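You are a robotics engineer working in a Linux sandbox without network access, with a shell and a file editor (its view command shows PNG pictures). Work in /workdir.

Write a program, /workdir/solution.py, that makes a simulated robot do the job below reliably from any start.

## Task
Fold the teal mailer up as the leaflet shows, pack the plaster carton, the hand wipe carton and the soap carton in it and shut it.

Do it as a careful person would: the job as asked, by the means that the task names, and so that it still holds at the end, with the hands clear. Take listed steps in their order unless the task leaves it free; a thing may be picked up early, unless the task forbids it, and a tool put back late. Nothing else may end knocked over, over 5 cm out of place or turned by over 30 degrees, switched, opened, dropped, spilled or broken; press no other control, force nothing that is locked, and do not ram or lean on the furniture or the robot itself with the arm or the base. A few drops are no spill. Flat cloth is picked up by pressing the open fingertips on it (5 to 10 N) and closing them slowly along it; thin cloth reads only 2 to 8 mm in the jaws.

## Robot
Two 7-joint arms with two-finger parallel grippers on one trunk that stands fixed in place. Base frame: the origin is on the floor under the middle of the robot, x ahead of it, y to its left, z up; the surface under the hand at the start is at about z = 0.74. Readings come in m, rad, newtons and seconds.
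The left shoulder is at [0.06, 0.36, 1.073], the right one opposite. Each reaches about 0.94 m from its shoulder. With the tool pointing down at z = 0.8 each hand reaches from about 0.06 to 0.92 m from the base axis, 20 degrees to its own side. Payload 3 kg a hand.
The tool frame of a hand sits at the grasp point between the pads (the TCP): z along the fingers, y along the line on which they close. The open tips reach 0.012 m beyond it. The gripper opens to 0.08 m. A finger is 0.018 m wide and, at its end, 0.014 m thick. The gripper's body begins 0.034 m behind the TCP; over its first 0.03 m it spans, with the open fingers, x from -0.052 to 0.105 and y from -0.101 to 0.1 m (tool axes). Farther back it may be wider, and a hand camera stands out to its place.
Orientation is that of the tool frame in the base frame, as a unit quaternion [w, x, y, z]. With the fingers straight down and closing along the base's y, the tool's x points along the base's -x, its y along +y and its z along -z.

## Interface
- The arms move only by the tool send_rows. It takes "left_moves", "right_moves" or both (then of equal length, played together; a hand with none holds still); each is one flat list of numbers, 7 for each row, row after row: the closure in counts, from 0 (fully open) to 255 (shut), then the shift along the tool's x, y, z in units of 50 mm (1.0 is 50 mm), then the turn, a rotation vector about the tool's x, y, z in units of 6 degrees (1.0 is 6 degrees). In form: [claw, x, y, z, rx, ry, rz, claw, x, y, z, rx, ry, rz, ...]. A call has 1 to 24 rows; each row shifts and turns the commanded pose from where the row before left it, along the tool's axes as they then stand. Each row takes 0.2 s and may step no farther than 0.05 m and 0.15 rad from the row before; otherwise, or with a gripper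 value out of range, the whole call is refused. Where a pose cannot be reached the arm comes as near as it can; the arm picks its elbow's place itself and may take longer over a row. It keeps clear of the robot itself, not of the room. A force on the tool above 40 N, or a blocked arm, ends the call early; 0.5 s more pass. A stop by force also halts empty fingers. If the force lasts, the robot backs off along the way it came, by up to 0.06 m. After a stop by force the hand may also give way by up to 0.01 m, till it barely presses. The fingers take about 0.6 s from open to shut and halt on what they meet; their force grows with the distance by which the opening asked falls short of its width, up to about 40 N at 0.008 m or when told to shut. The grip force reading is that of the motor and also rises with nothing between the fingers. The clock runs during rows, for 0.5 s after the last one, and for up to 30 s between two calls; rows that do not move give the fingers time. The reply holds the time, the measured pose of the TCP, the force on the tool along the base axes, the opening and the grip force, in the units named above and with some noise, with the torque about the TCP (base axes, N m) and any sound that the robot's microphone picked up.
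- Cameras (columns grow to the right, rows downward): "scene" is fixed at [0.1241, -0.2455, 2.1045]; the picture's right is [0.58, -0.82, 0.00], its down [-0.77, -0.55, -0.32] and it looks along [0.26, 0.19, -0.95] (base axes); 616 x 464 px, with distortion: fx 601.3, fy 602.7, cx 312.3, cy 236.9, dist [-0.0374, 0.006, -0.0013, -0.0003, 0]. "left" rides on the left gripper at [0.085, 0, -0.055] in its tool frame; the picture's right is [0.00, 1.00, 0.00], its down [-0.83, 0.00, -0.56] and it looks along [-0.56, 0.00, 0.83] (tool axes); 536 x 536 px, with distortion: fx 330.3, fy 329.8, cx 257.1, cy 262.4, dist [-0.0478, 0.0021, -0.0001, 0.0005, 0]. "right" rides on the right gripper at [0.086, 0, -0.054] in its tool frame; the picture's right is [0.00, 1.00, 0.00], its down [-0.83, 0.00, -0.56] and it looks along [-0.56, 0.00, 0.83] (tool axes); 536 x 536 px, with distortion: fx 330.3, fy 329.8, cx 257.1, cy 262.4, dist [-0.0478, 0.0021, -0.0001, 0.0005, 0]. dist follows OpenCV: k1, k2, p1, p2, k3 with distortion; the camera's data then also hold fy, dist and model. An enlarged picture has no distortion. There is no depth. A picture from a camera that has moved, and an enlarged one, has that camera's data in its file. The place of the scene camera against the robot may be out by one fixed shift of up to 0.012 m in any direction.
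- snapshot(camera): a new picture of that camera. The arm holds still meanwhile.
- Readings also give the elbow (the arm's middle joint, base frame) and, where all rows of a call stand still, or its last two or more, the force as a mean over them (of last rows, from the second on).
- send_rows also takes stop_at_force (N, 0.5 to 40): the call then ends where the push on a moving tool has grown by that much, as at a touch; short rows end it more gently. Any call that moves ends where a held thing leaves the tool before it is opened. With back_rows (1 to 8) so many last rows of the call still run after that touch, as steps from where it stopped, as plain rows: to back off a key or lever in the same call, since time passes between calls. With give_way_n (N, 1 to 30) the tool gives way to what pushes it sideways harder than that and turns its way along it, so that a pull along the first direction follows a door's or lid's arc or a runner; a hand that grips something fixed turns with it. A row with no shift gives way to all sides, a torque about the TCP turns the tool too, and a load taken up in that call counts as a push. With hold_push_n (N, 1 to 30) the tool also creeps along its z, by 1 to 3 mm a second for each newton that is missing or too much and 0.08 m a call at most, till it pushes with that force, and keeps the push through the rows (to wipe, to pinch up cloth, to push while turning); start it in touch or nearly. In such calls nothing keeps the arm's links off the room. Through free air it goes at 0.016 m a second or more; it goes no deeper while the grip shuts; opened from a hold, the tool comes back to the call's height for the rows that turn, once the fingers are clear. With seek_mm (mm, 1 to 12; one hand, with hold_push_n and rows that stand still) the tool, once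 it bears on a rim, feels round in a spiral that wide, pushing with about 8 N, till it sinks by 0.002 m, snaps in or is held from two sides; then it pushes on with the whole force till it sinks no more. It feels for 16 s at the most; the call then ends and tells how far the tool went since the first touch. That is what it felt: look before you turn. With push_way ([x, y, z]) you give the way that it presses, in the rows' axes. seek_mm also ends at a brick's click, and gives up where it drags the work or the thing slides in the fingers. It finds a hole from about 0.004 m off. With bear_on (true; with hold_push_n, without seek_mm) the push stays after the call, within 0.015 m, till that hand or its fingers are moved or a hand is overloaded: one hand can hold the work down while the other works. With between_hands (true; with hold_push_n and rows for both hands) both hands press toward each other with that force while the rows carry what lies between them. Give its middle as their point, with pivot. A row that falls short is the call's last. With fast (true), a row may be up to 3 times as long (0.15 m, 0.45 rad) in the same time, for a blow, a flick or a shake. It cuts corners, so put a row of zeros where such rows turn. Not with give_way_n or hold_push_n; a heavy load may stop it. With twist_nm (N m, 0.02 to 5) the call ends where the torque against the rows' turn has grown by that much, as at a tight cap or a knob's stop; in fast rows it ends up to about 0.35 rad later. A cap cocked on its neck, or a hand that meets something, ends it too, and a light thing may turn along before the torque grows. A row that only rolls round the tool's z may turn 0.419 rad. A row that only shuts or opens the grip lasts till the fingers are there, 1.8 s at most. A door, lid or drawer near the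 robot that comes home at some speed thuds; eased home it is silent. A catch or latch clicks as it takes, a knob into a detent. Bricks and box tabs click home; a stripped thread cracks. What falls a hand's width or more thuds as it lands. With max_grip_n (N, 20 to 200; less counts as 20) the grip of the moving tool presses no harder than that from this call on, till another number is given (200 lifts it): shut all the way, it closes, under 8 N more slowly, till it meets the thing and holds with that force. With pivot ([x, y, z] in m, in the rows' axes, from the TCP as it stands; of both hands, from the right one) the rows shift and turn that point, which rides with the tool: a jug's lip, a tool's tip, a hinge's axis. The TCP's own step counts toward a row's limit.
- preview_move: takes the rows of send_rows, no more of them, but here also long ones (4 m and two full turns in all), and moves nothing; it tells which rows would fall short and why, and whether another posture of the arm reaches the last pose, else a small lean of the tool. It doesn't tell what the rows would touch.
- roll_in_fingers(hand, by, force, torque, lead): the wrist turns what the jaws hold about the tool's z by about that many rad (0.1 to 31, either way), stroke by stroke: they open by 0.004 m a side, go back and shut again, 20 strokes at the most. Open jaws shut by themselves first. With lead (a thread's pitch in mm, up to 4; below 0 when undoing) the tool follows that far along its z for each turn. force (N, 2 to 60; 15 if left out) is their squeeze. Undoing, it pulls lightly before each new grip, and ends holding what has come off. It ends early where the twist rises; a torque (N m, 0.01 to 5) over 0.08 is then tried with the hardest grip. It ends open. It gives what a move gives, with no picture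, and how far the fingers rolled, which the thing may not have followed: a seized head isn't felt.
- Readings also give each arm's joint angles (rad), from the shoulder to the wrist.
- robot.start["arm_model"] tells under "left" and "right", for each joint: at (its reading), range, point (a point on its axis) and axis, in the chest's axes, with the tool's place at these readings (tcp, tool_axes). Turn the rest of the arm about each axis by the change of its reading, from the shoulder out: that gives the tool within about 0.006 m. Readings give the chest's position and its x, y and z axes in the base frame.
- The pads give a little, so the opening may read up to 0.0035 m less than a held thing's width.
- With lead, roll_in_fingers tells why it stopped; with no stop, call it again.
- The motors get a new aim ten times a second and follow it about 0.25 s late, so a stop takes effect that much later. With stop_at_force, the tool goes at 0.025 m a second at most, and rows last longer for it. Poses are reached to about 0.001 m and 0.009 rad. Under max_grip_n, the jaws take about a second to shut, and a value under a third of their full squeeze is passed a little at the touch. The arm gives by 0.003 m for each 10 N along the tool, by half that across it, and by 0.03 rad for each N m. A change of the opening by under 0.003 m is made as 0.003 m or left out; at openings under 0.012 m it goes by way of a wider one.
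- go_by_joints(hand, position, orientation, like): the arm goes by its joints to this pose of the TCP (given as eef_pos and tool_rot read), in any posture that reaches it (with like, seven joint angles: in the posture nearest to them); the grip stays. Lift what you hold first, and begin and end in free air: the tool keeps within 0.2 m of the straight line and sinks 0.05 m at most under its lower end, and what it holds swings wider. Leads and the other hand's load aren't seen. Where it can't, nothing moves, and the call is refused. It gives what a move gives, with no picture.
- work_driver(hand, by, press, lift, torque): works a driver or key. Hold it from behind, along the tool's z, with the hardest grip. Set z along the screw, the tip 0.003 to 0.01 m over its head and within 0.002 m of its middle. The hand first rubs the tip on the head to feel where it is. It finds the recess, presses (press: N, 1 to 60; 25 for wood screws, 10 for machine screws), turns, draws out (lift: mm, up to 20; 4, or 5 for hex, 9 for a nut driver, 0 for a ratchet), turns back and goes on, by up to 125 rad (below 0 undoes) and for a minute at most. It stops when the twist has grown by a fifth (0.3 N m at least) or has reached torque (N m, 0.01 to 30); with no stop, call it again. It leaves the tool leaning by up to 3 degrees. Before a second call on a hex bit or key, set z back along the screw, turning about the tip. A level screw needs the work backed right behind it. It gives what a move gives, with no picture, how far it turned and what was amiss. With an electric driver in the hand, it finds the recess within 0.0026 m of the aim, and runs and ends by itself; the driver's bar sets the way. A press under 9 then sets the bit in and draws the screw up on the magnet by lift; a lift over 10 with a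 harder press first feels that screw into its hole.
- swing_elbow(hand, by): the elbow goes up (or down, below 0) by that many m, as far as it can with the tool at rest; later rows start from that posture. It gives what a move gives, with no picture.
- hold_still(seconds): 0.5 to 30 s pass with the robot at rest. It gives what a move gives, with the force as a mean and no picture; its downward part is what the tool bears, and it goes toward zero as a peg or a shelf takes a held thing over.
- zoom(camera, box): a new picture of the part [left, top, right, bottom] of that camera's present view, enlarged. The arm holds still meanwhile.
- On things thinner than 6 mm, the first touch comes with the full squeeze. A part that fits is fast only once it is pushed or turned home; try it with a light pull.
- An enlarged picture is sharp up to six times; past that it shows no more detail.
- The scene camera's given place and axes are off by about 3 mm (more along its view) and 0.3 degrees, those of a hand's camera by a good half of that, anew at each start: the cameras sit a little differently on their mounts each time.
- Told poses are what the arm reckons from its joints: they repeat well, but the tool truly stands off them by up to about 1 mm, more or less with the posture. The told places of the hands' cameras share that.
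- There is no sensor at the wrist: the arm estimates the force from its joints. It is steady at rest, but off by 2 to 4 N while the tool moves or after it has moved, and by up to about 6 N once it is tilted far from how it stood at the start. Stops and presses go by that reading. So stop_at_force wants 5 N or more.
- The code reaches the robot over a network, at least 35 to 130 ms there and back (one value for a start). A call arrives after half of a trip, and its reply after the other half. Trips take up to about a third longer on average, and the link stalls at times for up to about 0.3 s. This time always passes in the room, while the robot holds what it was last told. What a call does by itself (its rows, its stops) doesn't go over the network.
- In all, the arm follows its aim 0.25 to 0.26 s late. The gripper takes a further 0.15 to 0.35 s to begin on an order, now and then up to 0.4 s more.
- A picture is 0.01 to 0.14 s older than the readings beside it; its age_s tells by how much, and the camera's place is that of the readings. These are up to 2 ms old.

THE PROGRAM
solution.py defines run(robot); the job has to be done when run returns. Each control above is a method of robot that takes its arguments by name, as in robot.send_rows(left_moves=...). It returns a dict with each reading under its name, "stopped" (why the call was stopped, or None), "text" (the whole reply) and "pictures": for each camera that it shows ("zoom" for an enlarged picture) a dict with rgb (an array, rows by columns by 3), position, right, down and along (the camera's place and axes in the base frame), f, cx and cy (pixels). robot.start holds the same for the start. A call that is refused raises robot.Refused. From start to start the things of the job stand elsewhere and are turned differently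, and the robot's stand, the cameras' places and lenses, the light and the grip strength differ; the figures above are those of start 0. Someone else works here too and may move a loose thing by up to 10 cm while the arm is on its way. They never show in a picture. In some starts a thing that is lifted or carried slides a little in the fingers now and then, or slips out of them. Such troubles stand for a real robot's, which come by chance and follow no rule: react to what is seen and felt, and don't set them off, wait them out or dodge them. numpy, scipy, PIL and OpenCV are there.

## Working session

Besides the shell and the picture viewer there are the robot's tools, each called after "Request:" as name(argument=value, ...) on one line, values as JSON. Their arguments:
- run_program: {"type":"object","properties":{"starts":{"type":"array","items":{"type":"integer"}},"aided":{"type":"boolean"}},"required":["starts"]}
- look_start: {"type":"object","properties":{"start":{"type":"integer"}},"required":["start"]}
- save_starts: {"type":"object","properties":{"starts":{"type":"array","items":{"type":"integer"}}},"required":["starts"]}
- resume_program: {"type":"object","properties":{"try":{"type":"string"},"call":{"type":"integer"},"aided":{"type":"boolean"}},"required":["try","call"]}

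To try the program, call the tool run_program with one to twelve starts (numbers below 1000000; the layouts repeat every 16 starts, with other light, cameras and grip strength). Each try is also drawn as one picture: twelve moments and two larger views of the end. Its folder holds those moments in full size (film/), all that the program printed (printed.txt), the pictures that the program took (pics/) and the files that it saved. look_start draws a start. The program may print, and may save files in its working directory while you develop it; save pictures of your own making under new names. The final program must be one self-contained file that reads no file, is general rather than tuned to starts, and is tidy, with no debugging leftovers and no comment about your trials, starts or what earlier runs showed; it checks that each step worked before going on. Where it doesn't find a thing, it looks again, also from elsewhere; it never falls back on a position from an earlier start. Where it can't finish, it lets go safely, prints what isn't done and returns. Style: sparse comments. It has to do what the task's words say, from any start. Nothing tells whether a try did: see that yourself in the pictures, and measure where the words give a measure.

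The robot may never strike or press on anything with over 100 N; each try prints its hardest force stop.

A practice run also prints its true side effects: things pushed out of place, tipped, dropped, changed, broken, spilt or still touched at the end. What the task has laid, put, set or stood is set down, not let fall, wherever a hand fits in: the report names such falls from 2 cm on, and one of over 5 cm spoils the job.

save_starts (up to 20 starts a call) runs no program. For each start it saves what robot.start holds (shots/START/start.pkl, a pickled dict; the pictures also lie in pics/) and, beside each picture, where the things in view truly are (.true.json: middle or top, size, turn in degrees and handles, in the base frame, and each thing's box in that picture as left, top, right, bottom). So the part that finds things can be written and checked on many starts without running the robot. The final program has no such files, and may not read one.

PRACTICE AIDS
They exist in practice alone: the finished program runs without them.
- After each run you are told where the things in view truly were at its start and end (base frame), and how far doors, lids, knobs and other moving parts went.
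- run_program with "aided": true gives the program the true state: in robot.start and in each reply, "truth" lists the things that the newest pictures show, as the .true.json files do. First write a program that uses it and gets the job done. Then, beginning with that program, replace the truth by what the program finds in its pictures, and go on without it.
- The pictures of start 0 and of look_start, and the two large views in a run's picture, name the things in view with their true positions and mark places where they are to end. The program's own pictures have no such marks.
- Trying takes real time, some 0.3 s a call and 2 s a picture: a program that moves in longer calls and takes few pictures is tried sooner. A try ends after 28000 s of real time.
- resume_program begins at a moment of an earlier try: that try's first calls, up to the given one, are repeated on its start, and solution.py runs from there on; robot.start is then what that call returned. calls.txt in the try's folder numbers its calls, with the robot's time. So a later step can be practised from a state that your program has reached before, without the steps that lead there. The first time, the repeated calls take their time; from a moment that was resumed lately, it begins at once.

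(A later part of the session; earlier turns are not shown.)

Request:
run_program(starts=[11008,11010,11011,11012,11013,11014,11015,11017,11018,11019,11021,11023], aided=false)

```text
start 11008: the program ran to its end; ended at 794 s after 395 calls; force stops 0; side effects: none; picture: runs/115_start11008/film.png
truly, at the start (base frame, m): teal mailer middle [0.519, -0.082, 0.741], turned 74.0 degrees; plaster carton middle [0.382, -0.421, 0.748], turned 111.0 degrees; teal mailer inside top [0.515, -0.081, 0.743], turned 74.0 degrees; hand wipe carton middle [0.496, -0.496, 0.748], turned 161.0 degrees; soap carton middle [0.415, 0.149, 0.748], turned 72.0 degrees; teal mailer right back ear middle [0.469, 0.06, 0.741], turned to 0.0 degrees (shut 90.0, open 0.0); teal mailer right outer wall middle [0.554, 0.043, 0.741], turned to -0.0 degrees (shut 90.0, open 0.0); teal mailer right wall top middle [0.562, 0.074, 0.741], turned to 0.0 degrees (shut 90.0, open 0.0); teal mailer right inner wall middle [0.571, 0.105, 0.741], turned to 0.0 degrees (shut 90.0, open 0.0); teal mailer right lid wing middle [0.379, 0.072, 0.741], turned to 0.0 degrees (shut 90.0, open 0.0); teal mailer back wall middle [0.434, -0.059, 0.741], turned to -0.0 degrees (shut 90.0, open 0.0); teal mailer right front ear middle [0.636, 0.014, 0.741], turned to -0.0 degrees (shut 90.0, open 0.0); teal mailer lid middle [0.351, -0.036, 0.741], turned to -0.0 degrees (shut 90.0, open 0.0); teal mailer front wall middle [0.604, -0.106, 0.741], turned to 0.0 degrees (shut 90.0, open 0.0); teal mailer tuck flap middle [0.271, -0.013, 0.741], turned to -0.0 degrees (shut 90.0, open 0.0); teal mailer left inner wall middle [0.467, -0.269, 0.741], turned to 0.0 degrees (shut 90.0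, open 0.0)
truly, at the end (base frame, m): teal mailer middle [0.511, -0.033, 0.741], turned -19.0 degrees; teal mailer left wall top middle [0.419, -0.001, 0.8], turned to 89.5 degrees (shut 90.0, open 0.0); teal mailer lid middle [0.512, -0.033, 0.798], turned to 90.5 degrees (shut 90.0, open 0.0); teal mailer front wall middle [0.492, -0.089, 0.77], turned to 89.3 degrees (shut 90.0, open 0.0); teal mailer tuck flap middle [0.493, -0.086, 0.771], turned to 89.0 degrees (shut 90.0, open 0.0); teal mailer back wall middle [0.531, 0.022, 0.771], turned to 91.1 degrees (shut 90.0, open 0.0); teal mailer right wall top middle [0.604, -0.065, 0.8], turned to 88.6 degrees (shut 90.0, open 0.0); teal mailer left back ear middle [0.43, 0.029, 0.769], turned to 89.5 degrees (shut 90.0, open 0.0); teal mailer left lid wing middle [0.428, -0.004, 0.777], turned to 92.7 degrees (shut 90.0, open 0.0); teal mailer left inner wall middle [0.423, -0.002, 0.771], turned to 89.8 degrees (shut 90.0, open 0.0); teal mailer left outer wall middle [0.416, 0.0, 0.771], turned to 89.5 degrees (shut 90.0, open 0.0); teal mailer right lid wing middle [0.596, -0.063, 0.776], turned to 91.0 degrees (shut 90.0, open 0.0); teal mailer right inner wall middle [0.6, -0.064, 0.771], turned to 90.7 degrees (shut 90.0, open 0.0); teal mailer right outer wall middle [0.607, -0.066, 0.771], turned to 89.5 degrees (shut 90.0, open 0.0); folded staff t-shirt middle [0.539, 0.438, 0.769], turned -89.0 degrees; folded staff t-shirt middle [0.546, 0.441, 0.749], turned -91.0 degrees
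truly, parts that move: teal mailer right back ear turns from 90 (shut) to 0 (open) degrees: 0 at the start, 0 to 146.6 on the way, 89.5 at the end; teal mailer right outer wall turns from 90 (shut) to 0 (open) degrees: -0 at the start, -0 to 90.4 on the way, 89.5 at the end; teal mailer right wall top turns from 90 (shut) to 0 (open) degrees: 0 at the start, 0 to 92.3 on the way, 88.6 at the end; teal mailer right inner wall turns from 90 (shut) to 0 (open) degrees: 0 at the start, 0 to 108.8 on the way, 90.7 at the end; teal mailer right lid wing turns from 90 (shut) to 0 (open) degrees: 0 at the start, 0 to 154.2 on the way, 91 at the end; teal mailer back wall turns from 90 (shut) to 0 (open) degrees: -0 at the start, -0.3 to 132.1 on the way, 91.1 at the end; teal mailer right front ear turns from 90 (shut) to 0 (open) degrees: -0 at the start, -31.7 to 151.2 on the way, 89.5 at the end; teal mailer lid turns from 90 (shut) to 0 (open) degrees: -0 at the start, -45.7 to 90.5 on the way, 90.5 at the end
done

start 11010: the program ran to its end; ended at 821 s after 403 calls; force stops 0; side effects: none; picture: runs/115_start11010/film.png
truly, at the start (base frame, m): teal mailer middle [0.531, -0.167, 0.741], turned 8.0 degrees; plaster carton middle [0.41, -0.396, 0.748], turned -55.0 degrees; teal mailer inside top [0.531, -0.163, 0.743], turned 8.0 degrees; hand wipe carton middle [0.604, -0.377, 0.748], turned -104.0 degrees; soap carton middle [0.355, 0.201, 0.748], turned 92.0 degrees; teal mailer right lid wing middle [0.618, 0.022, 0.741], turned to 0.0 degrees (shut 90.0, open 0.0); teal mailer right back ear middle [0.642, -0.064, 0.741], turned to 0.0 degrees (shut 90.0, open 0.0); teal mailer lid middle [0.508, 0.006, 0.741], turned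 to -0.0 degrees (shut 90.0, open 0.0); teal mailer back wall middle [0.52, -0.079, 0.741], turned to -0.0 degrees (shut 90.0, open 0.0); teal mailer tuck flap middle [0.497, 0.088, 0.741], turned to -0.0 degrees (shut 90.0, open 0.0); mailer leaflet middle [0.864, 0.028, 0.873], turned -88.0 degrees; teal mailer right outer wall middle [0.66, -0.149, 0.741], turned to -0.0 degrees (shut 90.0, open 0.0); teal mailer right wall top middle [0.692, -0.145, 0.741], turned to 0.0 degrees (shut 90.0, open 0.0); teal mailer right inner wall middle [0.724, -0.141, 0.741], turned to 0.0 degrees (shut 90.0, open 0.0); teal mailer left lid wing middle [0.398, -0.007, 0.741], turned to 0.0 degrees (shut 90.0, open 0.0); teal mailer left front ear middle [0.42, -0.269, 0.741], turned to -0.0 degrees (shut 90.0, open 0.0)
truly, at the end (base frame, m): teal mailer middle [0.51, -0.031, 0.741], turned -19.0 degrees; teal mailer left wall top middle [0.418, 0.001, 0.8], turned to 88.9 degrees (shut 90.0, open 0.0); teal mailer lid middle [0.511, -0.031, 0.797], turned to 91.1 degrees (shut 90.0, open 0.0); teal mailer front wall middle [0.491, -0.087, 0.77], turned to 89.2 degrees (shut 90.0, open 0.0); teal mailer tuck flap middle [0.492, -0.085, 0.769], turned to 88.4 degrees (shut 90.0, open 0.0); teal mailer back wall middle [0.53, 0.024, 0.771], turned to 91.2 degrees (shut 90.0, open 0.0); teal mailer right wall top middle [0.603, -0.063, 0.8], turned to 85.4 degrees (shut 90.0, open 0.0); teal mailer left back ear middle [0.429, 0.031, 0.769], turned to 89.5 degrees (shut 90.0, open 0.0); teal mailer left lid wing middle [0.427, -0.002, 0.776], turned to 92.1 degrees (shut 90.0, open 0.0); teal mailer left inner wall middle [0.422, -0.001, 0.771], turned to 90.4 degrees (shut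 90.0, open 0.0); teal mailer left outer wall middle [0.415, 0.002, 0.771], turned to 89.5 degrees (shut 90.0, open 0.0); teal mailer right lid wing middle [0.594, -0.06, 0.776], turned to 93.4 degrees (shut 90.0, open 0.0); teal mailer right inner wall middle [0.599, -0.062, 0.772], turned to 93.9 degrees (shut 90.0, open 0.0); teal mailer right outer wall middle [0.606, -0.064, 0.771], turned to 89.5 degrees (shut 90.0, open 0.0); mailer leaflet middle [0.864, 0.028, 0.873], turned -88.0 degrees
truly, parts that move: teal mailer right lid wing turns from 90 (shut) to 0 (open) degrees: 0 at the start, 0 to 158.1 on the way, 93.4 at the end; teal mailer right back ear turns from 90 (shut) to 0 (open) degrees: 0 at the start, 0 to 145 on the way, 89.5 at the end; teal mailer lid turns from 90 (shut) to 0 (open) degrees: -0 at the start, -46.1 to 91.1 on the way, 91.1 at the end; teal mailer back wall turns from 90 (shut) to 0 (open) degrees: -0 at the start, -0.3 to 132.3 on the way, 91.2 at the end; teal mailer tuck flap turns from 90 (shut) to 0 (open) degrees: -0 at the start, -0 to 117.6 on the way, 88.4 at the end; teal mailer right outer wall turns from 90 (shut) to 0 (open) degrees: -0 at the start, -0 to 90.4 on the way, 89.5 at the end; teal mailer right wall top turns from 90 (shut) to 0 (open) degrees: 0 at the start, 0 to 90.6 on the way, 85.4 at the end; teal mailer right inner wall turns from 90 (shut) to 0 (open) degrees: 0 at the start, 0 to 110.6 on the way, 93.9 at the end
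packing the plaster carton: the plaster carton is not held across its width
done

start 11011: the program ran to its end; ended at 794 s after 409 calls; force stops 1, the hardest at 40 N; side effects: none; picture: runs/115_start11011/film.png
truly, at the start (base frame, m): teal mailer middle [0.466, -0.084, 0.741], turned -95.0 degrees; plaster carton middle [0.374, -0.377, 0.748], turned -62.0 degrees; teal mailer inside top [0.47, -0.084, 0.743], turned -95.0 degrees; hand wipe carton middle [0.607, -0.408, 0.748], turned 44.0 degrees; soap carton middle [0.61, 0.153, 0.748], turned -102.0 degrees; teal mailer left lid wing middle [0.651, 0.01, 0.741], turned to 0.0 degrees (shut 90.0, open 0.0); teal mailer left back ear middle [0.564, 0.031, 0.741], turned to 0.0 degrees (shut 90.0, open 0.0); teal mailer right inner wall middle [0.448, -0.277, 0.741], turned to 0.0 degrees (shut 90.0, open 0.0); mailer leaflet middle [0.881, 0.02, 0.873], turned -86.0 degrees; teal mailer right wall top middle [0.451, -0.245, 0.741], turned to 0.0 degrees (shut 90.0, open 0.0); teal mailer right back ear middle [0.541, -0.215, 0.741], turned to 0.0 degrees (shut 90.0, open 0.0); teal mailer left inner wall middle [0.484, 0.11, 0.741], turned to 0.0 degrees (shut 90.0, open 0.0); teal mailer left wall top middle [0.481, 0.078, 0.741], turned to 0.0 degrees (shut 90.0, open 0.0); teal mailer right outer wall middle [0.454, -0.213, 0.741], turned to -0.0 degrees (shut 90.0, open 0.0); teal mailer right lid wing middle [0.631, -0.21, 0.741], turned to 0.0 degrees (shut 90.0, open 0.0); teal mailer left outer wall middle [0.478, 0.046, 0.741], turned to -0.0 degrees (shut 90.0, open 0.0)
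truly, at the end (base frame, m): teal mailer middle [0.514, -0.033, 0.741], turned -20.0 degrees; teal mailer left wall top middle [0.422, 0.001, 0.8], turned to 90.1 degrees (shut 90.0, open 0.0); teal mailer lid middle [0.514, -0.032, 0.797], turned to 91.2 degrees (shut 90.0, open 0.0); teal mailer front wall middle [0.493, -0.088, 0.77], turned to 89.2 degrees (shut 90.0, open 0.0); teal mailer tuck flap middle [0.494, -0.085, 0.769], turned to 88.4 degrees (shut 90.0, open 0.0); teal mailer back wall middle [0.534, 0.022, 0.771], turned to 91.1 degrees (shut 90.0, open 0.0); teal mailer right wall top middle [0.606, -0.066, 0.8], turned to 89.2 degrees (shut 90.0, open 0.0); teal mailer left back ear middle [0.433, 0.031, 0.769], turned to 89.5 degrees (shut 90.0, open 0.0); teal mailer left lid wing middle [0.43, -0.002, 0.776], turned to 91.6 degrees (shut 90.0, open 0.0); teal mailer left inner wall middle [0.426, 0.0, 0.771], turned to 89.1 degrees (shut 90.0, open 0.0); teal mailer left outer wall middle [0.419, 0.002, 0.771], turned to 89.5 degrees (shut 90.0, open 0.0); teal mailer right lid wing middle [0.597, -0.063, 0.776], turned to 92.6 degrees (shut 90.0, open 0.0); teal mailer right inner wall middle [0.602, -0.065, 0.771], turned to 90.0 degrees (shut 90.0, open 0.0); teal mailer right outer wall middle [0.609, -0.067, 0.771], turned to 89.5 degrees (shut 90.0, open 0.0); mailer leaflet middle [0.881, 0.02, 0.873], turned -86.0 degrees
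truly, parts that move: teal mailer left lid wing turns from 90 (shut) to 0 (open) degrees: 0 at the start, 0 to 155.2 on the way, 91.6 at the end; teal mailer left back ear turns from 90 (shut) to 0 (open) degrees: 0 at the start, 0 to 147.5 on the way, 89.5 at the end; teal mailer right inner wall turns from 90 (shut) to 0 (open) degrees: 0 at the start, 0 to 110.2 on the way, 90 at the end; teal mailer right wall top turns from 90 (shut) to 0 (open) degrees: 0 at the start, -0.1 to 92.7 on the way, 89.2 at the end; teal mailer right back ear turns from 90 (shut) to 0 (open) degrees: 0 at the start, 0 to 143.9 on the way, 89.5 at the end; teal mailer left inner wall turns from 90 (shut) to 0 (open) degrees: 0 at the start, 0 to 105.8 on the way, 89.1 at the end; teal mailer left wall top turns from 90 (shut) to 0 (open) degrees: 0 at the start, -0.1 to 99.2 on the way, 90.1 at the end; teal mailer right outer wall turns from 90 (shut) to 0 (open) degrees: -0 at the start, -0 to 90.4 on the way, 89.5 at the end
done

start 11012: the program ran to its end; ended at 837 s after 422 calls; force stops 0; side effects: none; picture: runs/115_start11012/film.png
truly, at the start (base frame, m): teal mailer middle [0.492, -0.251, 0.741], turned -71.0 degrees; plaster carton middle [0.437, -0.51, 0.748], turned -141.0 degrees; teal mailer inside top [0.496, -0.25, 0.743], turned -71.0 degrees; hand wipe carton middle [0.335, -0.358, 0.748], turned 128.0 degrees; soap carton middle [0.343, 0.065, 0.748], turned 94.0 degrees; teal mailer left lid wing middle [0.622, -0.089, 0.741], turned to 0.0 degrees (shut 90.0, open 0.0); teal mailer left back ear middle [0.534, -0.106, 0.741], turned to 0.0 degrees (shut 90.0, open 0.0); teal mailer left inner wall middle [0.429, -0.068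, 0.741], turned to 0.0 degrees (shut 90.0, open 0.0); teal mailer left wall top middle [0.44, -0.098, 0.741], turned to 0.0 degrees (shut 90.0, open 0.0); teal mailer left outer wall middle [0.45, -0.128, 0.741], turned to -0.0 degrees (shut 90.0, open 0.0); teal mailer right front ear middle [0.45, -0.396, 0.741], turned to -0.0 degrees (shut 90.0, open 0.0); teal mailer lid middle [0.657, -0.195, 0.741], turned to -0.0 degrees (shut 90.0, open 0.0); teal mailer front wall middle [0.409, -0.28, 0.741], turned to 0.0 degrees (shut 90.0, open 0.0); teal mailer back wall middle [0.576, -0.223, 0.741], turned to -0.0 degrees (shut 90.0, open 0.0); teal mailer tuck flap middle [0.736, -0.168, 0.741], turned to -0.0 degrees (shut 90.0, open 0.0); teal mailer right outer wall middle [0.535, -0.374, 0.741], turned to -0.0 degrees (shut 90.0, open 0.0)
truly, at the end (base frame, m): teal mailer middle [0.512, -0.027, 0.741], turned -18.0 degrees; teal mailer left wall top middle [0.42, 0.004, 0.8], turned to 88.1 degrees (shut 90.0, open 0.0); teal mailer lid middle [0.513, -0.027, 0.797], turned to 91.2 degrees (shut 90.0, open 0.0); teal mailer front wall middle [0.494, -0.084, 0.77], turned to 89.2 degrees (shut 90.0, open 0.0); teal mailer tuck flap middle [0.495, -0.081, 0.769], turned to 88.4 degrees (shut 90.0, open 0.0); teal mailer back wall middle [0.531, 0.028, 0.771], turned to 91.1 degrees (shut 90.0, open 0.0); teal mailer left back ear middle [0.43, 0.034, 0.769], turned to 89.5 degrees (shut 90.0, open 0.0); teal mailer right wall top middle [0.605, -0.058, 0.8], turned to 88.2 degrees (shut 90.0, open 0.0); teal mailer left lid wing middle [0.428, 0.001, 0.776], turned to 92.2 degrees (shut 90.0, open 0.0); teal mailer left inner wall middle [0.423, 0.002,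 0.771], turned to 91.2 degrees (shut 90.0, open 0.0); teal mailer left outer wall middle [0.417, 0.005, 0.771], turned to 89.5 degrees (shut 90.0, open 0.0); teal mailer right lid wing middle [0.597, -0.056, 0.776], turned to 90.4 degrees (shut 90.0, open 0.0); teal mailer right inner wall middle [0.602, -0.057, 0.771], turned to 91.1 degrees (shut 90.0, open 0.0); teal mailer right outer wall middle [0.608, -0.059, 0.771], turned to 89.5 degrees (shut 90.0, open 0.0); folded staff t-shirt middle [0.488, 0.438, 0.769], turned -89.0 degrees; folded staff t-shirt middle [0.496, 0.441, 0.749], turned -91.0 degrees
truly, parts that move: teal mailer left lid wing turns from 90 (shut) to 0 (open) degrees: 0 at the start, 0 to 156 on the way, 92.2 at the end; teal mailer left back ear turns from 90 (shut) to 0 (open) degrees: 0 at the start, -0.1 to 150.1 on the way, 89.5 at the end; teal mailer left inner wall turns from 90 (shut) to 0 (open) degrees: 0 at the start, 0 to 110.3 on the way, 91.2 at the end; teal mailer left wall top turns from 90 (shut) to 0 (open) degrees: 0 at the start, -0.1 to 99.1 on the way, 88.1 at the end; teal mailer left outer wall turns from 90 (shut) to 0 (open) degrees: -0 at the start, -0 to 90.4 on the way, 89.5 at the end; teal mailer right front ear turns from 90 (shut) to 0 (open) degrees: -0 at the start, -27.9 to 148.3 on the way, 89.5 at the end; teal mailer lid turns from 90 (shut) to 0 (open) degrees: -0 at the start, -46.9 to 91.2 on the way, 91.2 at the end; teal mailer front wall turns from 90 (shut) to 0 (open) degrees: 0 at the start, 0 to 146.8 on the way, 89.2 at the end
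packing the plaster carton: the plaster carton is not held across its width
packing the soap carton: the soap carton is no longer held
done

start 11013: the program ran to its end; ended at 793 s after 400 calls; force stops 0; side effects: none; picture: runs/115_start11013/film.png
truly, at the start (base frame, m): teal mailer middle [0.537, 0.024, 0.741], turned -98.0 degrees; plaster carton middle [0.382, -0.226, 0.748], turned -114.0 degrees; teal mailer inside top [0.541, 0.023, 0.743], turned -98.0 degrees; hand wipe carton middle [0.523, -0.311, 0.748], turned -146.0 degrees; soap carton middle [0.386, 0.25, 0.748], turned -46.0 degrees; teal mailer right inner wall middle [0.509, -0.168, 0.741], turned to 0.0 degrees (shut 90.0, open 0.0); teal mailer left front ear middle [0.469, 0.159, 0.741], turned to -0.0 degrees (shut 90.0, open 0.0); teal mailer left outer wall middle [0.555, 0.153, 0.741], turned to -0.0 degrees (shut 90.0, open 0.0); teal mailer left wall top middle [0.56, 0.185, 0.741], turned to 0.0 degrees (shut 90.0, open 0.0); teal mailer left inner wall middle [0.564, 0.216, 0.741], turned to 0.0 degrees (shut 90.0, open 0.0); teal mailer right wall top middle [0.514, -0.137, 0.741], turned to 0.0 degrees (shut 90.0, open 0.0); teal mailer right back ear middle [0.605, -0.111, 0.741], turned to 0.0 degrees (shut 90.0, open 0.0); teal mailer right lid wing middle [0.695, -0.111, 0.741], turned to 0.0 degrees (shut 90.0, open 0.0); teal mailer left back ear middle [0.64, 0.134, 0.741], turned to 0.0 degrees (shut 90.0, open 0.0); teal mailer right outer wall middle [0.518, -0.105, 0.741], turned to -0.0 degrees (shut 90.0, open 0.0); teal mailer front wall middle [0.45, 0.036, 0.741], turned to 0.0 degrees (shut 90.0, open 0.0)
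truly, at the end (base frame, m): teal mailer middle [0.51, -0.031, 0.741], turned -18.0 degrees; teal mailer left wall top middle [0.418, 0.0, 0.8], turned to 90.1 degrees (shut 90.0, open 0.0); teal mailer lid middle [0.511, -0.031, 0.798], turned to 89.8 degrees (shut 90.0, open 0.0); teal mailer tuck flap middle [0.493, -0.085, 0.772], turned to 89.8 degrees (shut 90.0, open 0.0); teal mailer front wall middle [0.492, -0.088, 0.77], turned to 89.2 degrees (shut 90.0, open 0.0); teal mailer back wall middle [0.529, 0.024, 0.771], turned to 91.2 degrees (shut 90.0, open 0.0); teal mailer left back ear middle [0.428, 0.03, 0.769], turned to 89.5 degrees (shut 90.0, open 0.0); teal mailer right wall top middle [0.603, -0.062, 0.8], turned to 88.5 degrees (shut 90.0, open 0.0); teal mailer left lid wing middle [0.426, -0.004, 0.777], turned to 91.4 degrees (shut 90.0, open 0.0); teal mailer left inner wall middle [0.421, -0.002, 0.771], turned to 89.2 degrees (shut 90.0, open 0.0); teal mailer left outer wall middle [0.415, 0.001, 0.771], turned to 89.5 degrees (shut 90.0, open 0.0); teal mailer right inner wall middle [0.6, -0.061, 0.771], turned to 90.8 degrees (shut 90.0, open 0.0); teal mailer right outer wall middle [0.606, -0.063, 0.771], turned to 89.5 degrees (shut 90.0, open 0.0)
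truly, parts that move: teal mailer right inner wall turns from 90 (shut) to 0 (open) degrees: 0 at the start, 0 to 111.9 on the way, 90.8 at the end; teal mailer left front ear turns from 90 (shut) to 0 (open) degrees: -0 at the start, -28.9 to 149.8 on the way, 89.5 at the end; teal mailer left outer wall turns from 90 (shut) to 0 (open) degrees: -0 at the start, -0 to 90.4 on the way, 89.5 at the end; teal mailer left wall top turns from 90 (shut) to 0 (open) degrees: 0 at the start, -0.1 to 99.2 on the way, 90.1 at the end; teal mailer left inner wall turns from 90 (shut) to 0 (open) degrees: 0 at the start, 0 to 108.2 on the way, 89.2 at the end; teal mailer right wall top turns from 90 (shut) to 0 (open) degrees: 0 at the start, -0.1 to 90.5 on the way, 88.5 at the end; teal mailer right back ear turns from 90 (shut) to 0 (open) degrees: 0 at the start, 0 to 147.9 on the way, 89.5 at the end; teal mailer right lid wing turns from 90 (shut) to 0 (open) degrees: 0 at the start, 0 to 155.8 on the way, 92 at the end
done

start 11014: the program ran to its end; ended at 804 s after 412 calls; force stops 0; side effects: none; picture: runs/115_start11014/film.png
truly, at the start (base frame, m): teal mailer middle [0.467, -0.154, 0.741], turned 28.0 degrees; plaster carton middle [0.4, -0.401, 0.748], turned 119.0 degrees; teal mailer inside top [0.465, -0.15, 0.743], turned 28.0 degrees; hand wipe carton middle [0.525, -0.401, 0.748], turned -84.0 degrees; soap carton middle [0.497, 0.302, 0.748], turned -145.0 degrees; teal mailer left front ear middle [0.4, -0.289, 0.741], turned to -0.0 degrees (shut 90.0, open 0.0); teal mailer right lid wing middle [0.481, 0.053, 0.741], turned to 0.0 degrees (shut 90.0, open 0.0); teal mailer front wall middle [0.509, -0.231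, 0.741], turned to 0.0 degrees (shut 90.0, open 0.0); teal mailer right back ear middle [0.534, -0.019, 0.741], turned to 0.0 degrees (shut 90.0, open 0.0); teal mailer lid middle [0.384, 0.0, 0.741], turned to -0.0 degrees (shut 90.0, open 0.0); teal mailer tuck flap middle [0.345, 0.072, 0.741], turned to -0.0 degrees (shut 90.0, open 0.0); teal mailer left outer wall middle [0.353, -0.216, 0.741], turned to -0.0 degrees (shut 90.0, open 0.0); teal mailer left wall top middle [0.325, -0.231, 0.741], turned to 0.0 degrees (shut 90.0, open 0.0); teal mailer back wall middle [0.425, -0.076, 0.741], turned to -0.0 degrees (shut 90.0, open 0.0); teal mailer left inner wall middle [0.297, -0.246, 0.741], turned to 0.0 degrees (shut 90.0, open 0.0); teal mailer right outer wall middle [0.581, -0.092, 0.741], turned to -0.0 degrees (shut 90.0, open 0.0)
truly, at the end (base frame, m): teal mailer middle [0.509, -0.032, 0.741], turned -20.0 degrees; teal mailer left wall top middle [0.417, 0.0, 0.8], turned to 89.4 degrees (shut 90.0, open 0.0); teal mailer lid middle [0.509, -0.032, 0.797], turned to 91.2 degrees (shut 90.0, open 0.0); teal mailer front wall middle [0.489, -0.088, 0.77], turned to 89.3 degrees (shut 90.0, open 0.0); teal mailer tuck flap middle [0.49, -0.085, 0.769], turned to 88.4 degrees (shut 90.0, open 0.0); teal mailer right wall top middle [0.601, -0.065, 0.8], turned to 87.8 degrees (shut 90.0, open 0.0); teal mailer back wall middle [0.528, 0.023, 0.771], turned to 91.1 degrees (shut 90.0, open 0.0); teal mailer left back ear middle [0.428, 0.031, 0.769], turned to 89.5 degrees (shut 90.0, open 0.0); teal mailer left lid wing middle [0.426, -0.003, 0.776], turned to 93.0 degrees (shut 90.0, open 0.0); teal mailer left inner wall middle [0.42, -0.001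, 0.771], turned to 89.9 degrees (shut 90.0, open 0.0); teal mailer left outer wall middle [0.414, 0.002, 0.771], turned to 89.5 degrees (shut 90.0, open 0.0); teal mailer right lid wing middle [0.593, -0.062, 0.776], turned to 91.4 degrees (shut 90.0, open 0.0); teal mailer right inner wall middle [0.597, -0.064, 0.771], turned to 91.5 degrees (shut 90.0, open 0.0); teal mailer right outer wall middle [0.604, -0.066, 0.771], turned to 89.5 degrees (shut 90.0, open 0.0); mailer leaflet middle [0.869, -0.056, 0.873], turned -91.0 degrees
truly, parts that move: teal mailer left front ear turns from 90 (shut) to 0 (open) degrees: -0 at the start, -28.3 to 150 on the way, 89.5 at the end; teal mailer right lid wing turns from 90 (shut) to 0 (open) degrees: 0 at the start, 0 to 154.9 on the way, 91.4 at the end; teal mailer front wall turns from 90 (shut) to 0 (open) degrees: 0 at the start, 0 to 147 on the way, 89.3 at the end; teal mailer right back ear turns from 90 (shut) to 0 (open) degrees: 0 at the start, 0 to 144.2 on the way, 89.5 at the end; teal mailer lid turns from 90 (shut) to 0 (open) degrees: -0 at the start, -45.7 to 91.2 on the way, 91.2 at the end; teal mailer tuck flap turns from 90 (shut) to 0 (open) degrees: -0 at the start, -0 to 116.1 on the way, 88.4 at the end; teal mailer left outer wall turns from 90 (shut) to 0 (open) degrees: -0 at the start, -0 to 90.4 on the way, 89.5 at the end; teal mailer left wall top turns from 90 (shut) to 0 (open) degrees: 0 at the start, -0.1 to 99.2 on the way, 89.4 at the end
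done

start 11015: the program ran to its end; ended at 744 s after 383 calls; force stops 0; side effects: none; picture: runs/115_start11015/film.png
truly, at the start (base frame, m): teal mailer middle [0.449, -0.073, 0.741], turned -60.0 degrees; plaster carton middle [0.388, -0.347, 0.748], turned -44.0 degrees; teal mailer inside top [0.452, -0.071, 0.743], turned -60.0 degrees; hand wipe carton middle [0.628, -0.316, 0.748], turned -43.0 degrees; soap carton middle [0.631, 0.228, 0.748], turned 107.0 degrees; teal mailer left lid wing middle [0.546, 0.111, 0.741], turned to 0.0 degrees (shut 90.0, open 0.0); teal mailer tuck flap middle [0.672, 0.056, 0.741], turned to -0.0 degrees (shut 90.0, open 0.0); teal mailer lid middle [0.6, 0.014, 0.741], turned to -0.0 degrees (shut 90.0, open 0.0); teal mailer left back ear middle [0.462, 0.077, 0.741], turned to 0.0 degrees (shut 90.0, open 0.0); mailer leaflet middle [0.867, 0.12, 0.873], turned -85.0 degrees; teal mailer right inner wall middle [0.546, -0.241, 0.741], turned to 0.0 degrees (shut 90.0, open 0.0); teal mailer back wall middle [0.525, -0.029, 0.741], turned to -0.0 degrees (shut 90.0, open 0.0); teal mailer right wall top middle [0.53, -0.214, 0.741], turned to 0.0 degrees (shut 90.0, open 0.0); teal mailer right front ear middle [0.436, -0.223, 0.741], turned to -0.0 degrees (shut 90.0, open 0.0); teal mailer left outer wall middle [0.384, 0.04, 0.741], turned to -0.0 degrees (shut 90.0, open 0.0); teal mailer left wall top middle [0.368, 0.068, 0.741], turned to 0.0 degrees (shut 90.0, open 0.0)
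truly, at the end (base frame, m): teal mailer middle [0.51, -0.033, 0.741], turned -20.0 degrees; teal mailer left wall top middle [0.418, 0.0, 0.8], turned to 88.8 degrees (shut 90.0, open 0.0); teal mailer lid middle [0.51, -0.033, 0.797], turned to 91.1 degrees (shut 90.0, open 0.0); teal mailer front wall middle [0.49, -0.089, 0.77], turned to 89.2 degrees (shut 90.0, open 0.0); teal mailer tuck flap middle [0.491, -0.086, 0.769], turned to 88.5 degrees (shut 90.0, open 0.0); teal mailer right wall top middle [0.602, -0.066, 0.8], turned to 87.8 degrees (shut 90.0, open 0.0); teal mailer back wall middle [0.529, 0.022, 0.771], turned to 91.2 degrees (shut 90.0, open 0.0); teal mailer left back ear middle [0.429, 0.03, 0.769], turned to 89.5 degrees (shut 90.0, open 0.0); teal mailer left lid wing middle [0.427, -0.003, 0.776], turned to 93.4 degrees (shut 90.0, open 0.0); teal mailer left inner wall middle [0.421, -0.001, 0.771], turned to 90.5 degrees (shut 90.0, open 0.0); teal mailer left outer wall middle [0.414, 0.001, 0.771], turned to 89.5 degrees (shut 90.0, open 0.0); teal mailer right lid wing middle [0.593, -0.063, 0.776], turned to 91.4 degrees (shut 90.0, open 0.0); teal mailer right inner wall middle [0.598, -0.064, 0.771], turned to 91.5 degrees (shut 90.0, open 0.0); teal mailer right outer wall middle [0.605, -0.067, 0.771], turned to 89.5 degrees (shut 90.0, open 0.0); mailer leaflet middle [0.867, 0.12, 0.873], turned -85.0 degrees
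truly, parts that move: teal mailer left lid wing turns from 90 (shut) to 0 (open) degrees: 0 at the start, 0 to 158.2 on the way, 93.4 at the end; teal mailer tuck flap turns from 90 (shut) to 0 (open) degrees: -0 at the start, -0 to 117.1 on the way, 88.5 at the end; teal mailer lid turns from 90 (shut) to 0 (open) degrees: -0 at the start, -45.2 to 91.1 on the way, 91.1 at the end; teal mailer left back ear turns from 90 (shut) to 0 (open) degrees: 0 at the start, 0 to 148.8 on the way, 89.5 at the end; teal mailer right inner wall turns from 90 (shut) to 0 (open) degrees: 0 at the start, 0 to 111.7 on the way, 91.5 at the end; teal mailer back wall turns from 90 (shut) to 0 (open) degrees: -0 at the start, -0.3 to 131.3 on the way, 91.2 at the end; teal mailer right wall top turns from 90 (shut) to 0 (open) degrees: 0 at the start, -0.1 to 91.6 on the way, 87.8 at the end; teal mailer right front ear turns from 90 (shut) to 0 (open) degrees: -0 at the start, -31.6 to 148.9 on the way, 89.5 at the end
done

start 11017: the program ran to its end; ended at 908 s after 434 calls; force stops 0; side effects: none; picture: runs/115_start11017/film.png
truly, at the start (base frame, m): teal mailer middle [0.554, 0.095, 0.741], turned 179.0 degrees; plaster carton middle [0.367, -0.261, 0.748], turned -8.0 degrees; teal mailer inside top [0.554, 0.091, 0.743], turned 179.0 degrees; hand wipe carton middle [0.59, -0.272, 0.748], turned 105.0 degrees; soap carton middle [0.417, 0.295, 0.748], turned 47.0 degrees; teal mailer tuck flap middle [0.55, -0.162, 0.741], turned to -0.0 degrees (shut 90.0, open 0.0); teal mailer front wall middle [0.555, 0.183, 0.741], turned to 0.0 degrees (shut 90.0, open 0.0); teal mailer left front ear middle [0.679, 0.18, 0.741], turned to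 -0.0 degrees (shut 90.0, open 0.0); teal mailer right front ear middle [0.432, 0.184, 0.741], turned to -0.0 degrees (shut 90.0, open 0.0); teal mailer lid middle [0.551, -0.079, 0.741], turned to -0.0 degrees (shut 90.0, open 0.0); teal mailer right lid wing middle [0.44, -0.079, 0.741], turned to 0.0 degrees (shut 90.0, open 0.0); teal mailer left outer wall middle [0.684, 0.093, 0.741], turned to -0.0 degrees (shut 90.0, open 0.0); teal mailer right outer wall middle [0.424, 0.097, 0.741], turned to -0.0 degrees (shut 90.0, open 0.0); teal mailer left wall top middle [0.716, 0.092, 0.741], turned to 0.0 degrees (shut 90.0, open 0.0); teal mailer back wall middle [0.552, 0.007, 0.741], turned to -0.0 degrees (shut 90.0, open 0.0); teal mailer right wall top middle [0.391, 0.098, 0.741], turned to 0.0 degrees (shut 90.0, open 0.0)
truly, at the end (base frame, m): teal mailer left wall top middle [0.419, -0.001, 0.8], turned to 89.9 degrees (shut 90.0, open 0.0); teal mailer lid middle [0.512, -0.032, 0.797], turned to 91.3 degrees (shut 90.0, open 0.0); teal mailer front wall middle [0.493, -0.089, 0.77], turned to 89.3 degrees (shut 90.0, open 0.0); teal mailer tuck flap middle [0.494, -0.086, 0.769], turned to 88.2 degrees (shut 90.0, open 0.0); teal mailer back wall middle [0.531, 0.023, 0.771], turned to 91.0 degrees (shut 90.0, open 0.0); teal mailer right wall top middle [0.604, -0.064, 0.8], turned to 85.8 degrees (shut 90.0, open 0.0); teal mailer left back ear middle [0.43, 0.03, 0.769], turned to 89.5 degrees (shut 90.0, open 0.0); teal mailer left lid wing middle [0.427, -0.003, 0.776], turned to 88.9 degrees (shut 90.0, open 0.0); teal mailer left inner wall middle [0.423, -0.002, 0.771], turned to 89.4 degrees (shut 90.0, open 0.0); teal mailer left outer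 wall middle [0.416, 0.0, 0.771], turned to 89.5 degrees (shut 90.0, open 0.0); teal mailer right lid wing middle [0.596, -0.061, 0.776], turned to 91.1 degrees (shut 90.0, open 0.0); teal mailer right inner wall middle [0.601, -0.063, 0.771], turned to 93.5 degrees (shut 90.0, open 0.0); teal mailer right outer wall middle [0.607, -0.065, 0.771], turned to 89.5 degrees (shut 90.0, open 0.0); mailer leaflet middle [0.872, -0.017, 0.873], turned -92.0 degrees
truly, parts that move: teal mailer tuck flap turns from 90 (shut) to 0 (open) degrees: -0 at the start, -0 to 117.6 on the way, 88.2 at the end; teal mailer front wall turns from 90 (shut) to 0 (open) degrees: 0 at the start, 0 to 147.4 on the way, 89.3 at the end; teal mailer left front ear turns from 90 (shut) to 0 (open) degrees: -0 at the start, -30 to 150 on the way, 89.5 at the end; teal mailer right front ear turns from 90 (shut) to 0 (open) degrees: -0 at the start, -30 to 148.8 on the way, 89.5 at the end; teal mailer lid turns from 90 (shut) to 0 (open) degrees: -0 at the start, -46.5 to 91.3 on the way, 91.3 at the end; teal mailer right lid wing turns from 90 (shut) to 0 (open) degrees: 0 at the start, 0 to 154.2 on the way, 91.1 at the end; teal mailer left outer wall turns from 90 (shut) to 0 (open) degrees: -0 at the start, -0 to 90.4 on the way, 89.5 at the end; teal mailer right outer wall turns from 90 (shut) to 0 (open) degrees: -0 at the start, -0 to 90.4 on the way, 89.5 at the end
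packing the soap carton: the soap carton is not held across its width
done

start 11018: the program ran to its end; ended at 782 s after 398 calls; force stops 1, the hardest at 40 N; side effects: none; picture: runs/115_start11018/film.png
truly, at the start (base frame, m): teal mailer middle [0.51, 0.03, 0.741], turned -59.0 degrees; plaster carton middle [0.722, -0.198, 0.748], turned -153.0 degrees; teal mailer inside top [0.514, 0.032, 0.743], turned -59.0 degrees; hand wipe carton middle [0.451, -0.237, 0.748], turned -57.0 degrees; soap carton middle [0.539, 0.354, 0.748], turned -158.0 degrees; teal mailer left back ear middle [0.521, 0.181, 0.741], turned to 0.0 degrees (shut 90.0, open 0.0); teal mailer left inner wall middle [0.411, 0.197, 0.741], turned to 0.0 degrees (shut 90.0, open 0.0); teal mailer left wall top middle [0.427, 0.17, 0.741], turned to 0.0 degrees (shut 90.0, open 0.0); teal mailer left lid wing middle [0.604, 0.215, 0.741], turned to 0.0 degrees (shut 90.0, open 0.0); teal mailer left outer wall middle [0.444, 0.142, 0.741], turned to -0.0 degrees (shut 90.0, open 0.0); teal mailer left front ear middle [0.372, 0.092, 0.741], turned to -0.0 degrees (shut 90.0, open 0.0); teal mailer back wall middle [0.586, 0.075, 0.741], turned to -0.0 degrees (shut 90.0, open 0.0); teal mailer lid middle [0.66, 0.12, 0.741], turned to -0.0 degrees (shut 90.0, open 0.0); teal mailer right inner wall middle [0.61, -0.137, 0.741], turned to 0.0 degrees (shut 90.0, open 0.0); teal mailer right wall top middle [0.593, -0.109, 0.741], turned to 0.0 degrees (shut 90.0, open 0.0); teal mailer tuck flap middle [0.731, 0.162, 0.741], turned to -0.0 degrees (shut 90.0, open 0.0)
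truly, at the end (base frame, m): teal mailer left wall top middle [0.417, 0.001, 0.799], turned to 90.9 degrees (shut 90.0, open 0.0); teal mailer lid middle [0.508, -0.033, 0.798], turned to 90.1 degrees (shut 90.0, open 0.0); teal mailer tuck flap middle [0.488, -0.086, 0.771], turned to 89.5 degrees (shut 90.0, open 0.0); teal mailer front wall middle [0.487, -0.089, 0.77], turned to 89.3 degrees (shut 90.0, open 0.0); teal mailer right wall top middle [0.6, -0.068, 0.8], turned to 87.9 degrees (shut 90.0, open 0.0); teal mailer back wall middle [0.529, 0.021, 0.771], turned to 91.1 degrees (shut 90.0, open 0.0); teal mailer left back ear middle [0.428, 0.031, 0.769], turned to 89.5 degrees (shut 90.0, open 0.0); teal mailer left lid wing middle [0.424, -0.002, 0.777], turned to 88.9 degrees (shut 90.0, open 0.0); teal mailer left inner wall middle [0.42, -0.001, 0.771], turned to 88.4 degrees (shut 90.0, open 0.0); teal mailer left outer wall middle [0.413, 0.002, 0.771], turned to 89.5 degrees (shut 90.0, open 0.0); teal mailer right lid wing middle [0.591, -0.065, 0.777], turned to 91.3 degrees (shut 90.0, open 0.0); teal mailer right inner wall middle [0.596, -0.066, 0.771], turned to 91.4 degrees (shut 90.0, open 0.0); teal mailer right outer wall middle [0.603, -0.069, 0.771], turned to 89.5 degrees (shut 90.0, open 0.0)
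truly, parts that move: teal mailer left back ear turns from 90 (shut) to 0 (open) degrees: 0 at the start, 0 to 148.6 on the way, 89.5 at the end; teal mailer left inner wall turns from 90 (shut) to 0 (open) degrees: 0 at the start, 0 to 105.9 on the way, 88.4 at the end; teal mailer left wall top turns from 90 (shut) to 0 (open) degrees: 0 at the start, -0.1 to 99.3 on the way, 90.9 at the end; teal mailer left lid wing turns from 90 (shut) to 0 (open) degrees: 0 at the start, 0 to 156.7 on the way, 88.9 at the end; teal mailer left outer wall turns from 90 (shut) to 0 (open) degrees: -0 at the start, -0 to 90.4 on the way, 89.5 at the end; teal mailer left front ear turns from 90 (shut) to 0 (open) degrees: -0 at the start, -27.9 to 153.9 on the way, 89.5 at the end; teal mailer back wall turns from 90 (shut) to 0 (open) degrees: -0 at the start, -0.3 to 133.4 on the way, 91.1 at the end; teal mailer lid turns from 90 (shut) to 0 (open) degrees: -0 at the start, -47.7 to 90.1 on the way, 90.1 at the end
done

start 11019: the program ran to its end; ended at 781 s after 385 calls; force stops 0; side effects: none; picture: runs/115_start11019/film.png
truly, at the start (base frame, m): teal mailer middle [0.522, 0.083, 0.741], turned -87.0 degrees; plaster carton middle [0.392, -0.173, 0.748], turned -124.0 degrees; teal mailer inside top [0.526, 0.083, 0.743], turned -87.0 degrees; hand wipe carton middle [0.565, -0.211, 0.748], turned 16.0 degrees; soap carton middle [0.399, 0.323, 0.748], turned 144.0 degrees; teal mailer left inner wall middle [0.511, 0.277, 0.741], turned to 0.0 degrees (shut 90.0, open 0.0); teal mailer left wall top middle [0.512, 0.245, 0.741], turned to 0.0 degrees (shut 90.0, open 0.0); teal mailer left outer wall middle [0.514, 0.213, 0.741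], turned to -0.0 degrees (shut 90.0, open 0.0); teal mailer left back ear middle [0.601, 0.211, 0.741], turned to 0.0 degrees (shut 90.0, open 0.0); teal mailer left front ear middle [0.428, 0.201, 0.741], turned to -0.0 degrees (shut 90.0, open 0.0); teal mailer left lid wing middle [0.691, 0.203, 0.741], turned to 0.0 degrees (shut 90.0, open 0.0); teal mailer right inner wall middle [0.533, -0.111, 0.741], turned to 0.0 degrees (shut 90.0, open 0.0); teal mailer back wall middle [0.61, 0.088, 0.741], turned to -0.0 degrees (shut 90.0, open 0.0); teal mailer right wall top middle [0.531, -0.079, 0.741], turned to 0.0 degrees (shut 90.0, open 0.0); teal mailer front wall middle [0.434, 0.078, 0.741], turned to 0.0 degrees (shut 90.0, open 0.0); teal mailer right back ear middle [0.615, -0.036, 0.741], turned to 0.0 degrees (shut 90.0, open 0.0)
truly, at the end (base frame, m): teal mailer middle [0.514, -0.028, 0.741], turned -19.0 degrees; teal mailer left wall top middle [0.421, 0.004, 0.8], turned to 90.2 degrees (shut 90.0, open 0.0); teal mailer lid middle [0.514, -0.028, 0.798], turned to 90.1 degrees (shut 90.0, open 0.0); teal mailer tuck flap middle [0.495, -0.081, 0.771], turned to 89.5 degrees (shut 90.0, open 0.0); teal mailer front wall middle [0.494, -0.084, 0.77], turned to 89.2 degrees (shut 90.0, open 0.0); teal mailer back wall middle [0.533, 0.027, 0.771], turned to 91.2 degrees (shut 90.0, open 0.0); teal mailer right wall top middle [0.606, -0.06, 0.8], turned to 87.0 degrees (shut 90.0, open 0.0); teal mailer left back ear middle [0.432, 0.034, 0.769], turned to 89.5 degrees (shut 90.0, open 0.0); teal mailer left lid wing middle [0.43, 0.001, 0.777], turned to 92.7 degrees (shut 90.0, open 0.0); teal mailer left inner wall middle [0.425, 0.003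, 0.771], turned to 89.1 degrees (shut 90.0, open 0.0); teal mailer left outer wall middle [0.418, 0.005, 0.771], turned to 89.5 degrees (shut 90.0, open 0.0); teal mailer right lid wing middle [0.598, -0.057, 0.777], turned to 90.8 degrees (shut 90.0, open 0.0); teal mailer right inner wall middle [0.602, -0.059, 0.771], turned to 92.2 degrees (shut 90.0, open 0.0); teal mailer right outer wall middle [0.609, -0.061, 0.771], turned to 89.5 degrees (shut 90.0, open 0.0)
truly, parts that move: teal mailer left inner wall turns from 90 (shut) to 0 (open) degrees: 0 at the start, 0 to 107.6 on the way, 89.1 at the end; teal mailer left wall top turns from 90 (shut) to 0 (open) degrees: 0 at the start, -0.1 to 99.3 on the way, 90.2 at the end; teal mailer left outer wall turns from 90 (shut) to 0 (open) degrees: -0 at the start, -0 to 90.3 on the way, 89.5 at the end; teal mailer left back ear turns from 90 (shut) to 0 (open) degrees: 0 at the start, 0 to 146.9 on the way, 89.5 at the end; teal mailer left front ear turns from 90 (shut) to 0 (open) degrees: -0 at the start, -27.9 to 146.9 on the way, 89.5 at the end; teal mailer left lid wing turns from 90 (shut) to 0 (open) degrees: 0 at the start, 0 to 157.2 on the way, 92.7 at the end; teal mailer right inner wall turns from 90 (shut) to 0 (open) degrees: 0 at the start, 0 to 111.3 on the way, 92.2 at the end; teal mailer back wall turns from 90 (shut) to 0 (open) degrees: -0 at the start, -0.3 to 131.9 on the way, 91.2 at the end
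done

start 11021: the program ran to its end; ended at 818 s after 424 calls; force stops 0; side effects: none; picture: runs/115_start11021/film.png
truly, at the start (base frame, m): teal mailer middle [0.502, -0.188, 0.741], turned -4.0 degrees; plaster carton middle [0.44, -0.409, 0.748], turned 51.0 degrees; teal mailer inside top [0.502, -0.184, 0.743], turned -4.0 degrees; hand wipe carton middle [0.551, -0.38, 0.748], turned -34.0 degrees; soap carton middle [0.475, 0.256, 0.748], turned -96.0 degrees; teal mailer tuck flap middle [0.519, 0.069, 0.741], turned to -0.0 degrees (shut 90.0, open 0.0); teal mailer lid middle [0.513, -0.014, 0.741], turned to -0.0 degrees (shut 90.0, open 0.0); teal mailer left lid wing middle [0.403, -0.006, 0.741], turned to 0.0 degrees (shut 90.0, open 0.0); teal mailer back wall middle [0.508, -0.1, 0.741], turned to -0.0 degrees (shut 90.0, open 0.0); teal mailer right lid wing middle [0.624, -0.02, 0.741], turned to 0.0 degrees (shut 90.0, open 0.0); teal mailer front wall middle [0.496, -0.276, 0.741], turned to 0.0 degrees (shut 90.0, open 0.0); teal mailer left front ear middle [0.373, -0.266, 0.741], turned to -0.0 degrees (shut 90.0, open 0.0); teal mailer left back ear middle [0.384, -0.093, 0.741], turned to 0.0 degrees (shut 90.0, open 0.0); teal mailer right back ear middle [0.631, -0.11, 0.741], turned to 0.0 degrees (shut 90.0, open 0.0); teal mailer right front ear middle [0.62, -0.283, 0.741], turned to -0.0 degrees (shut 90.0, open 0.0); teal mailer left outer wall middle [0.372, -0.18, 0.741], turned to -0.0 degrees (shut 90.0, open 0.0)
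truly, at the end (base frame, m): teal mailer middle [0.512, -0.029, 0.741], turned -19.0 degrees; teal mailer left wall top middle [0.42, 0.002, 0.8], turned to 90.5 degrees (shut 90.0, open 0.0); teal mailer lid middle [0.512, -0.029, 0.797], turned to 91.2 degrees (shut 90.0, open 0.0); teal mailer front wall middle [0.493, -0.085, 0.77], turned to 89.3 degrees (shut 90.0, open 0.0); teal mailer tuck flap middle [0.494, -0.082, 0.769], turned to 88.3 degrees (shut 90.0, open 0.0); teal mailer back wall middle [0.531, 0.026, 0.771], turned to 91.1 degrees (shut 90.0, open 0.0); teal mailer right wall top middle [0.605, -0.061, 0.8], turned to 88.4 degrees (shut 90.0, open 0.0); teal mailer left back ear middle [0.43, 0.033, 0.769], turned to 89.5 degrees (shut 90.0, open 0.0); teal mailer left lid wing middle [0.429, -0.001, 0.776], turned to 93.6 degrees (shut 90.0, open 0.0); teal mailer left inner wall middle [0.423, 0.001, 0.771], turned to 88.8 degrees (shut 90.0, open 0.0); teal mailer left outer wall middle [0.417, 0.004, 0.771], turned to 89.5 degrees (shut 90.0, open 0.0); teal mailer right lid wing middle [0.597, -0.058, 0.776], turned to 91.0 degrees (shut 90.0, open 0.0); teal mailer right inner wall middle [0.601, -0.059, 0.771], turned to 90.9 degrees (shut 90.0, open 0.0); teal mailer right outer wall middle [0.608, -0.062, 0.771], turned to 89.5 degrees (shut 90.0, open 0.0)
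truly, parts that move: teal mailer tuck flap turns from 90 (shut) to 0 (open) degrees: -0 at the start, -0 to 116.6 on the way, 88.3 at the end; teal mailer lid turns from 90 (shut) to 0 (open) degrees: -0 at the start, -46 to 91.2 on the way, 91.2 at the end; teal mailer left lid wing turns from 90 (shut) to 0 (open) degrees: 0 at the start, 0 to 158.7 on the way, 93.6 at the end; teal mailer back wall turns from 90 (shut) to 0 (open) degrees: -0 at the start, -0.3 to 131.8 on the way, 91.1 at the end; teal mailer right lid wing turns from 90 (shut) to 0 (open) degrees: 0 at the start, 0 to 154.3 on the way, 91 at the end; teal mailer front wall turns from 90 (shut) to 0 (open) degrees: 0 at the start, 0 to 146.9 on the way, 89.3 at the end; teal mailer left front ear turns from 90 (shut) to 0 (open) degrees: -0 at the start, -27.9 to 149.8 on the way, 89.5 at the end; teal mailer left back ear turns from 90 (shut) to 0 (open) degrees: 0 at the start, 0 to 148.2 on the way, 89.5 at the end
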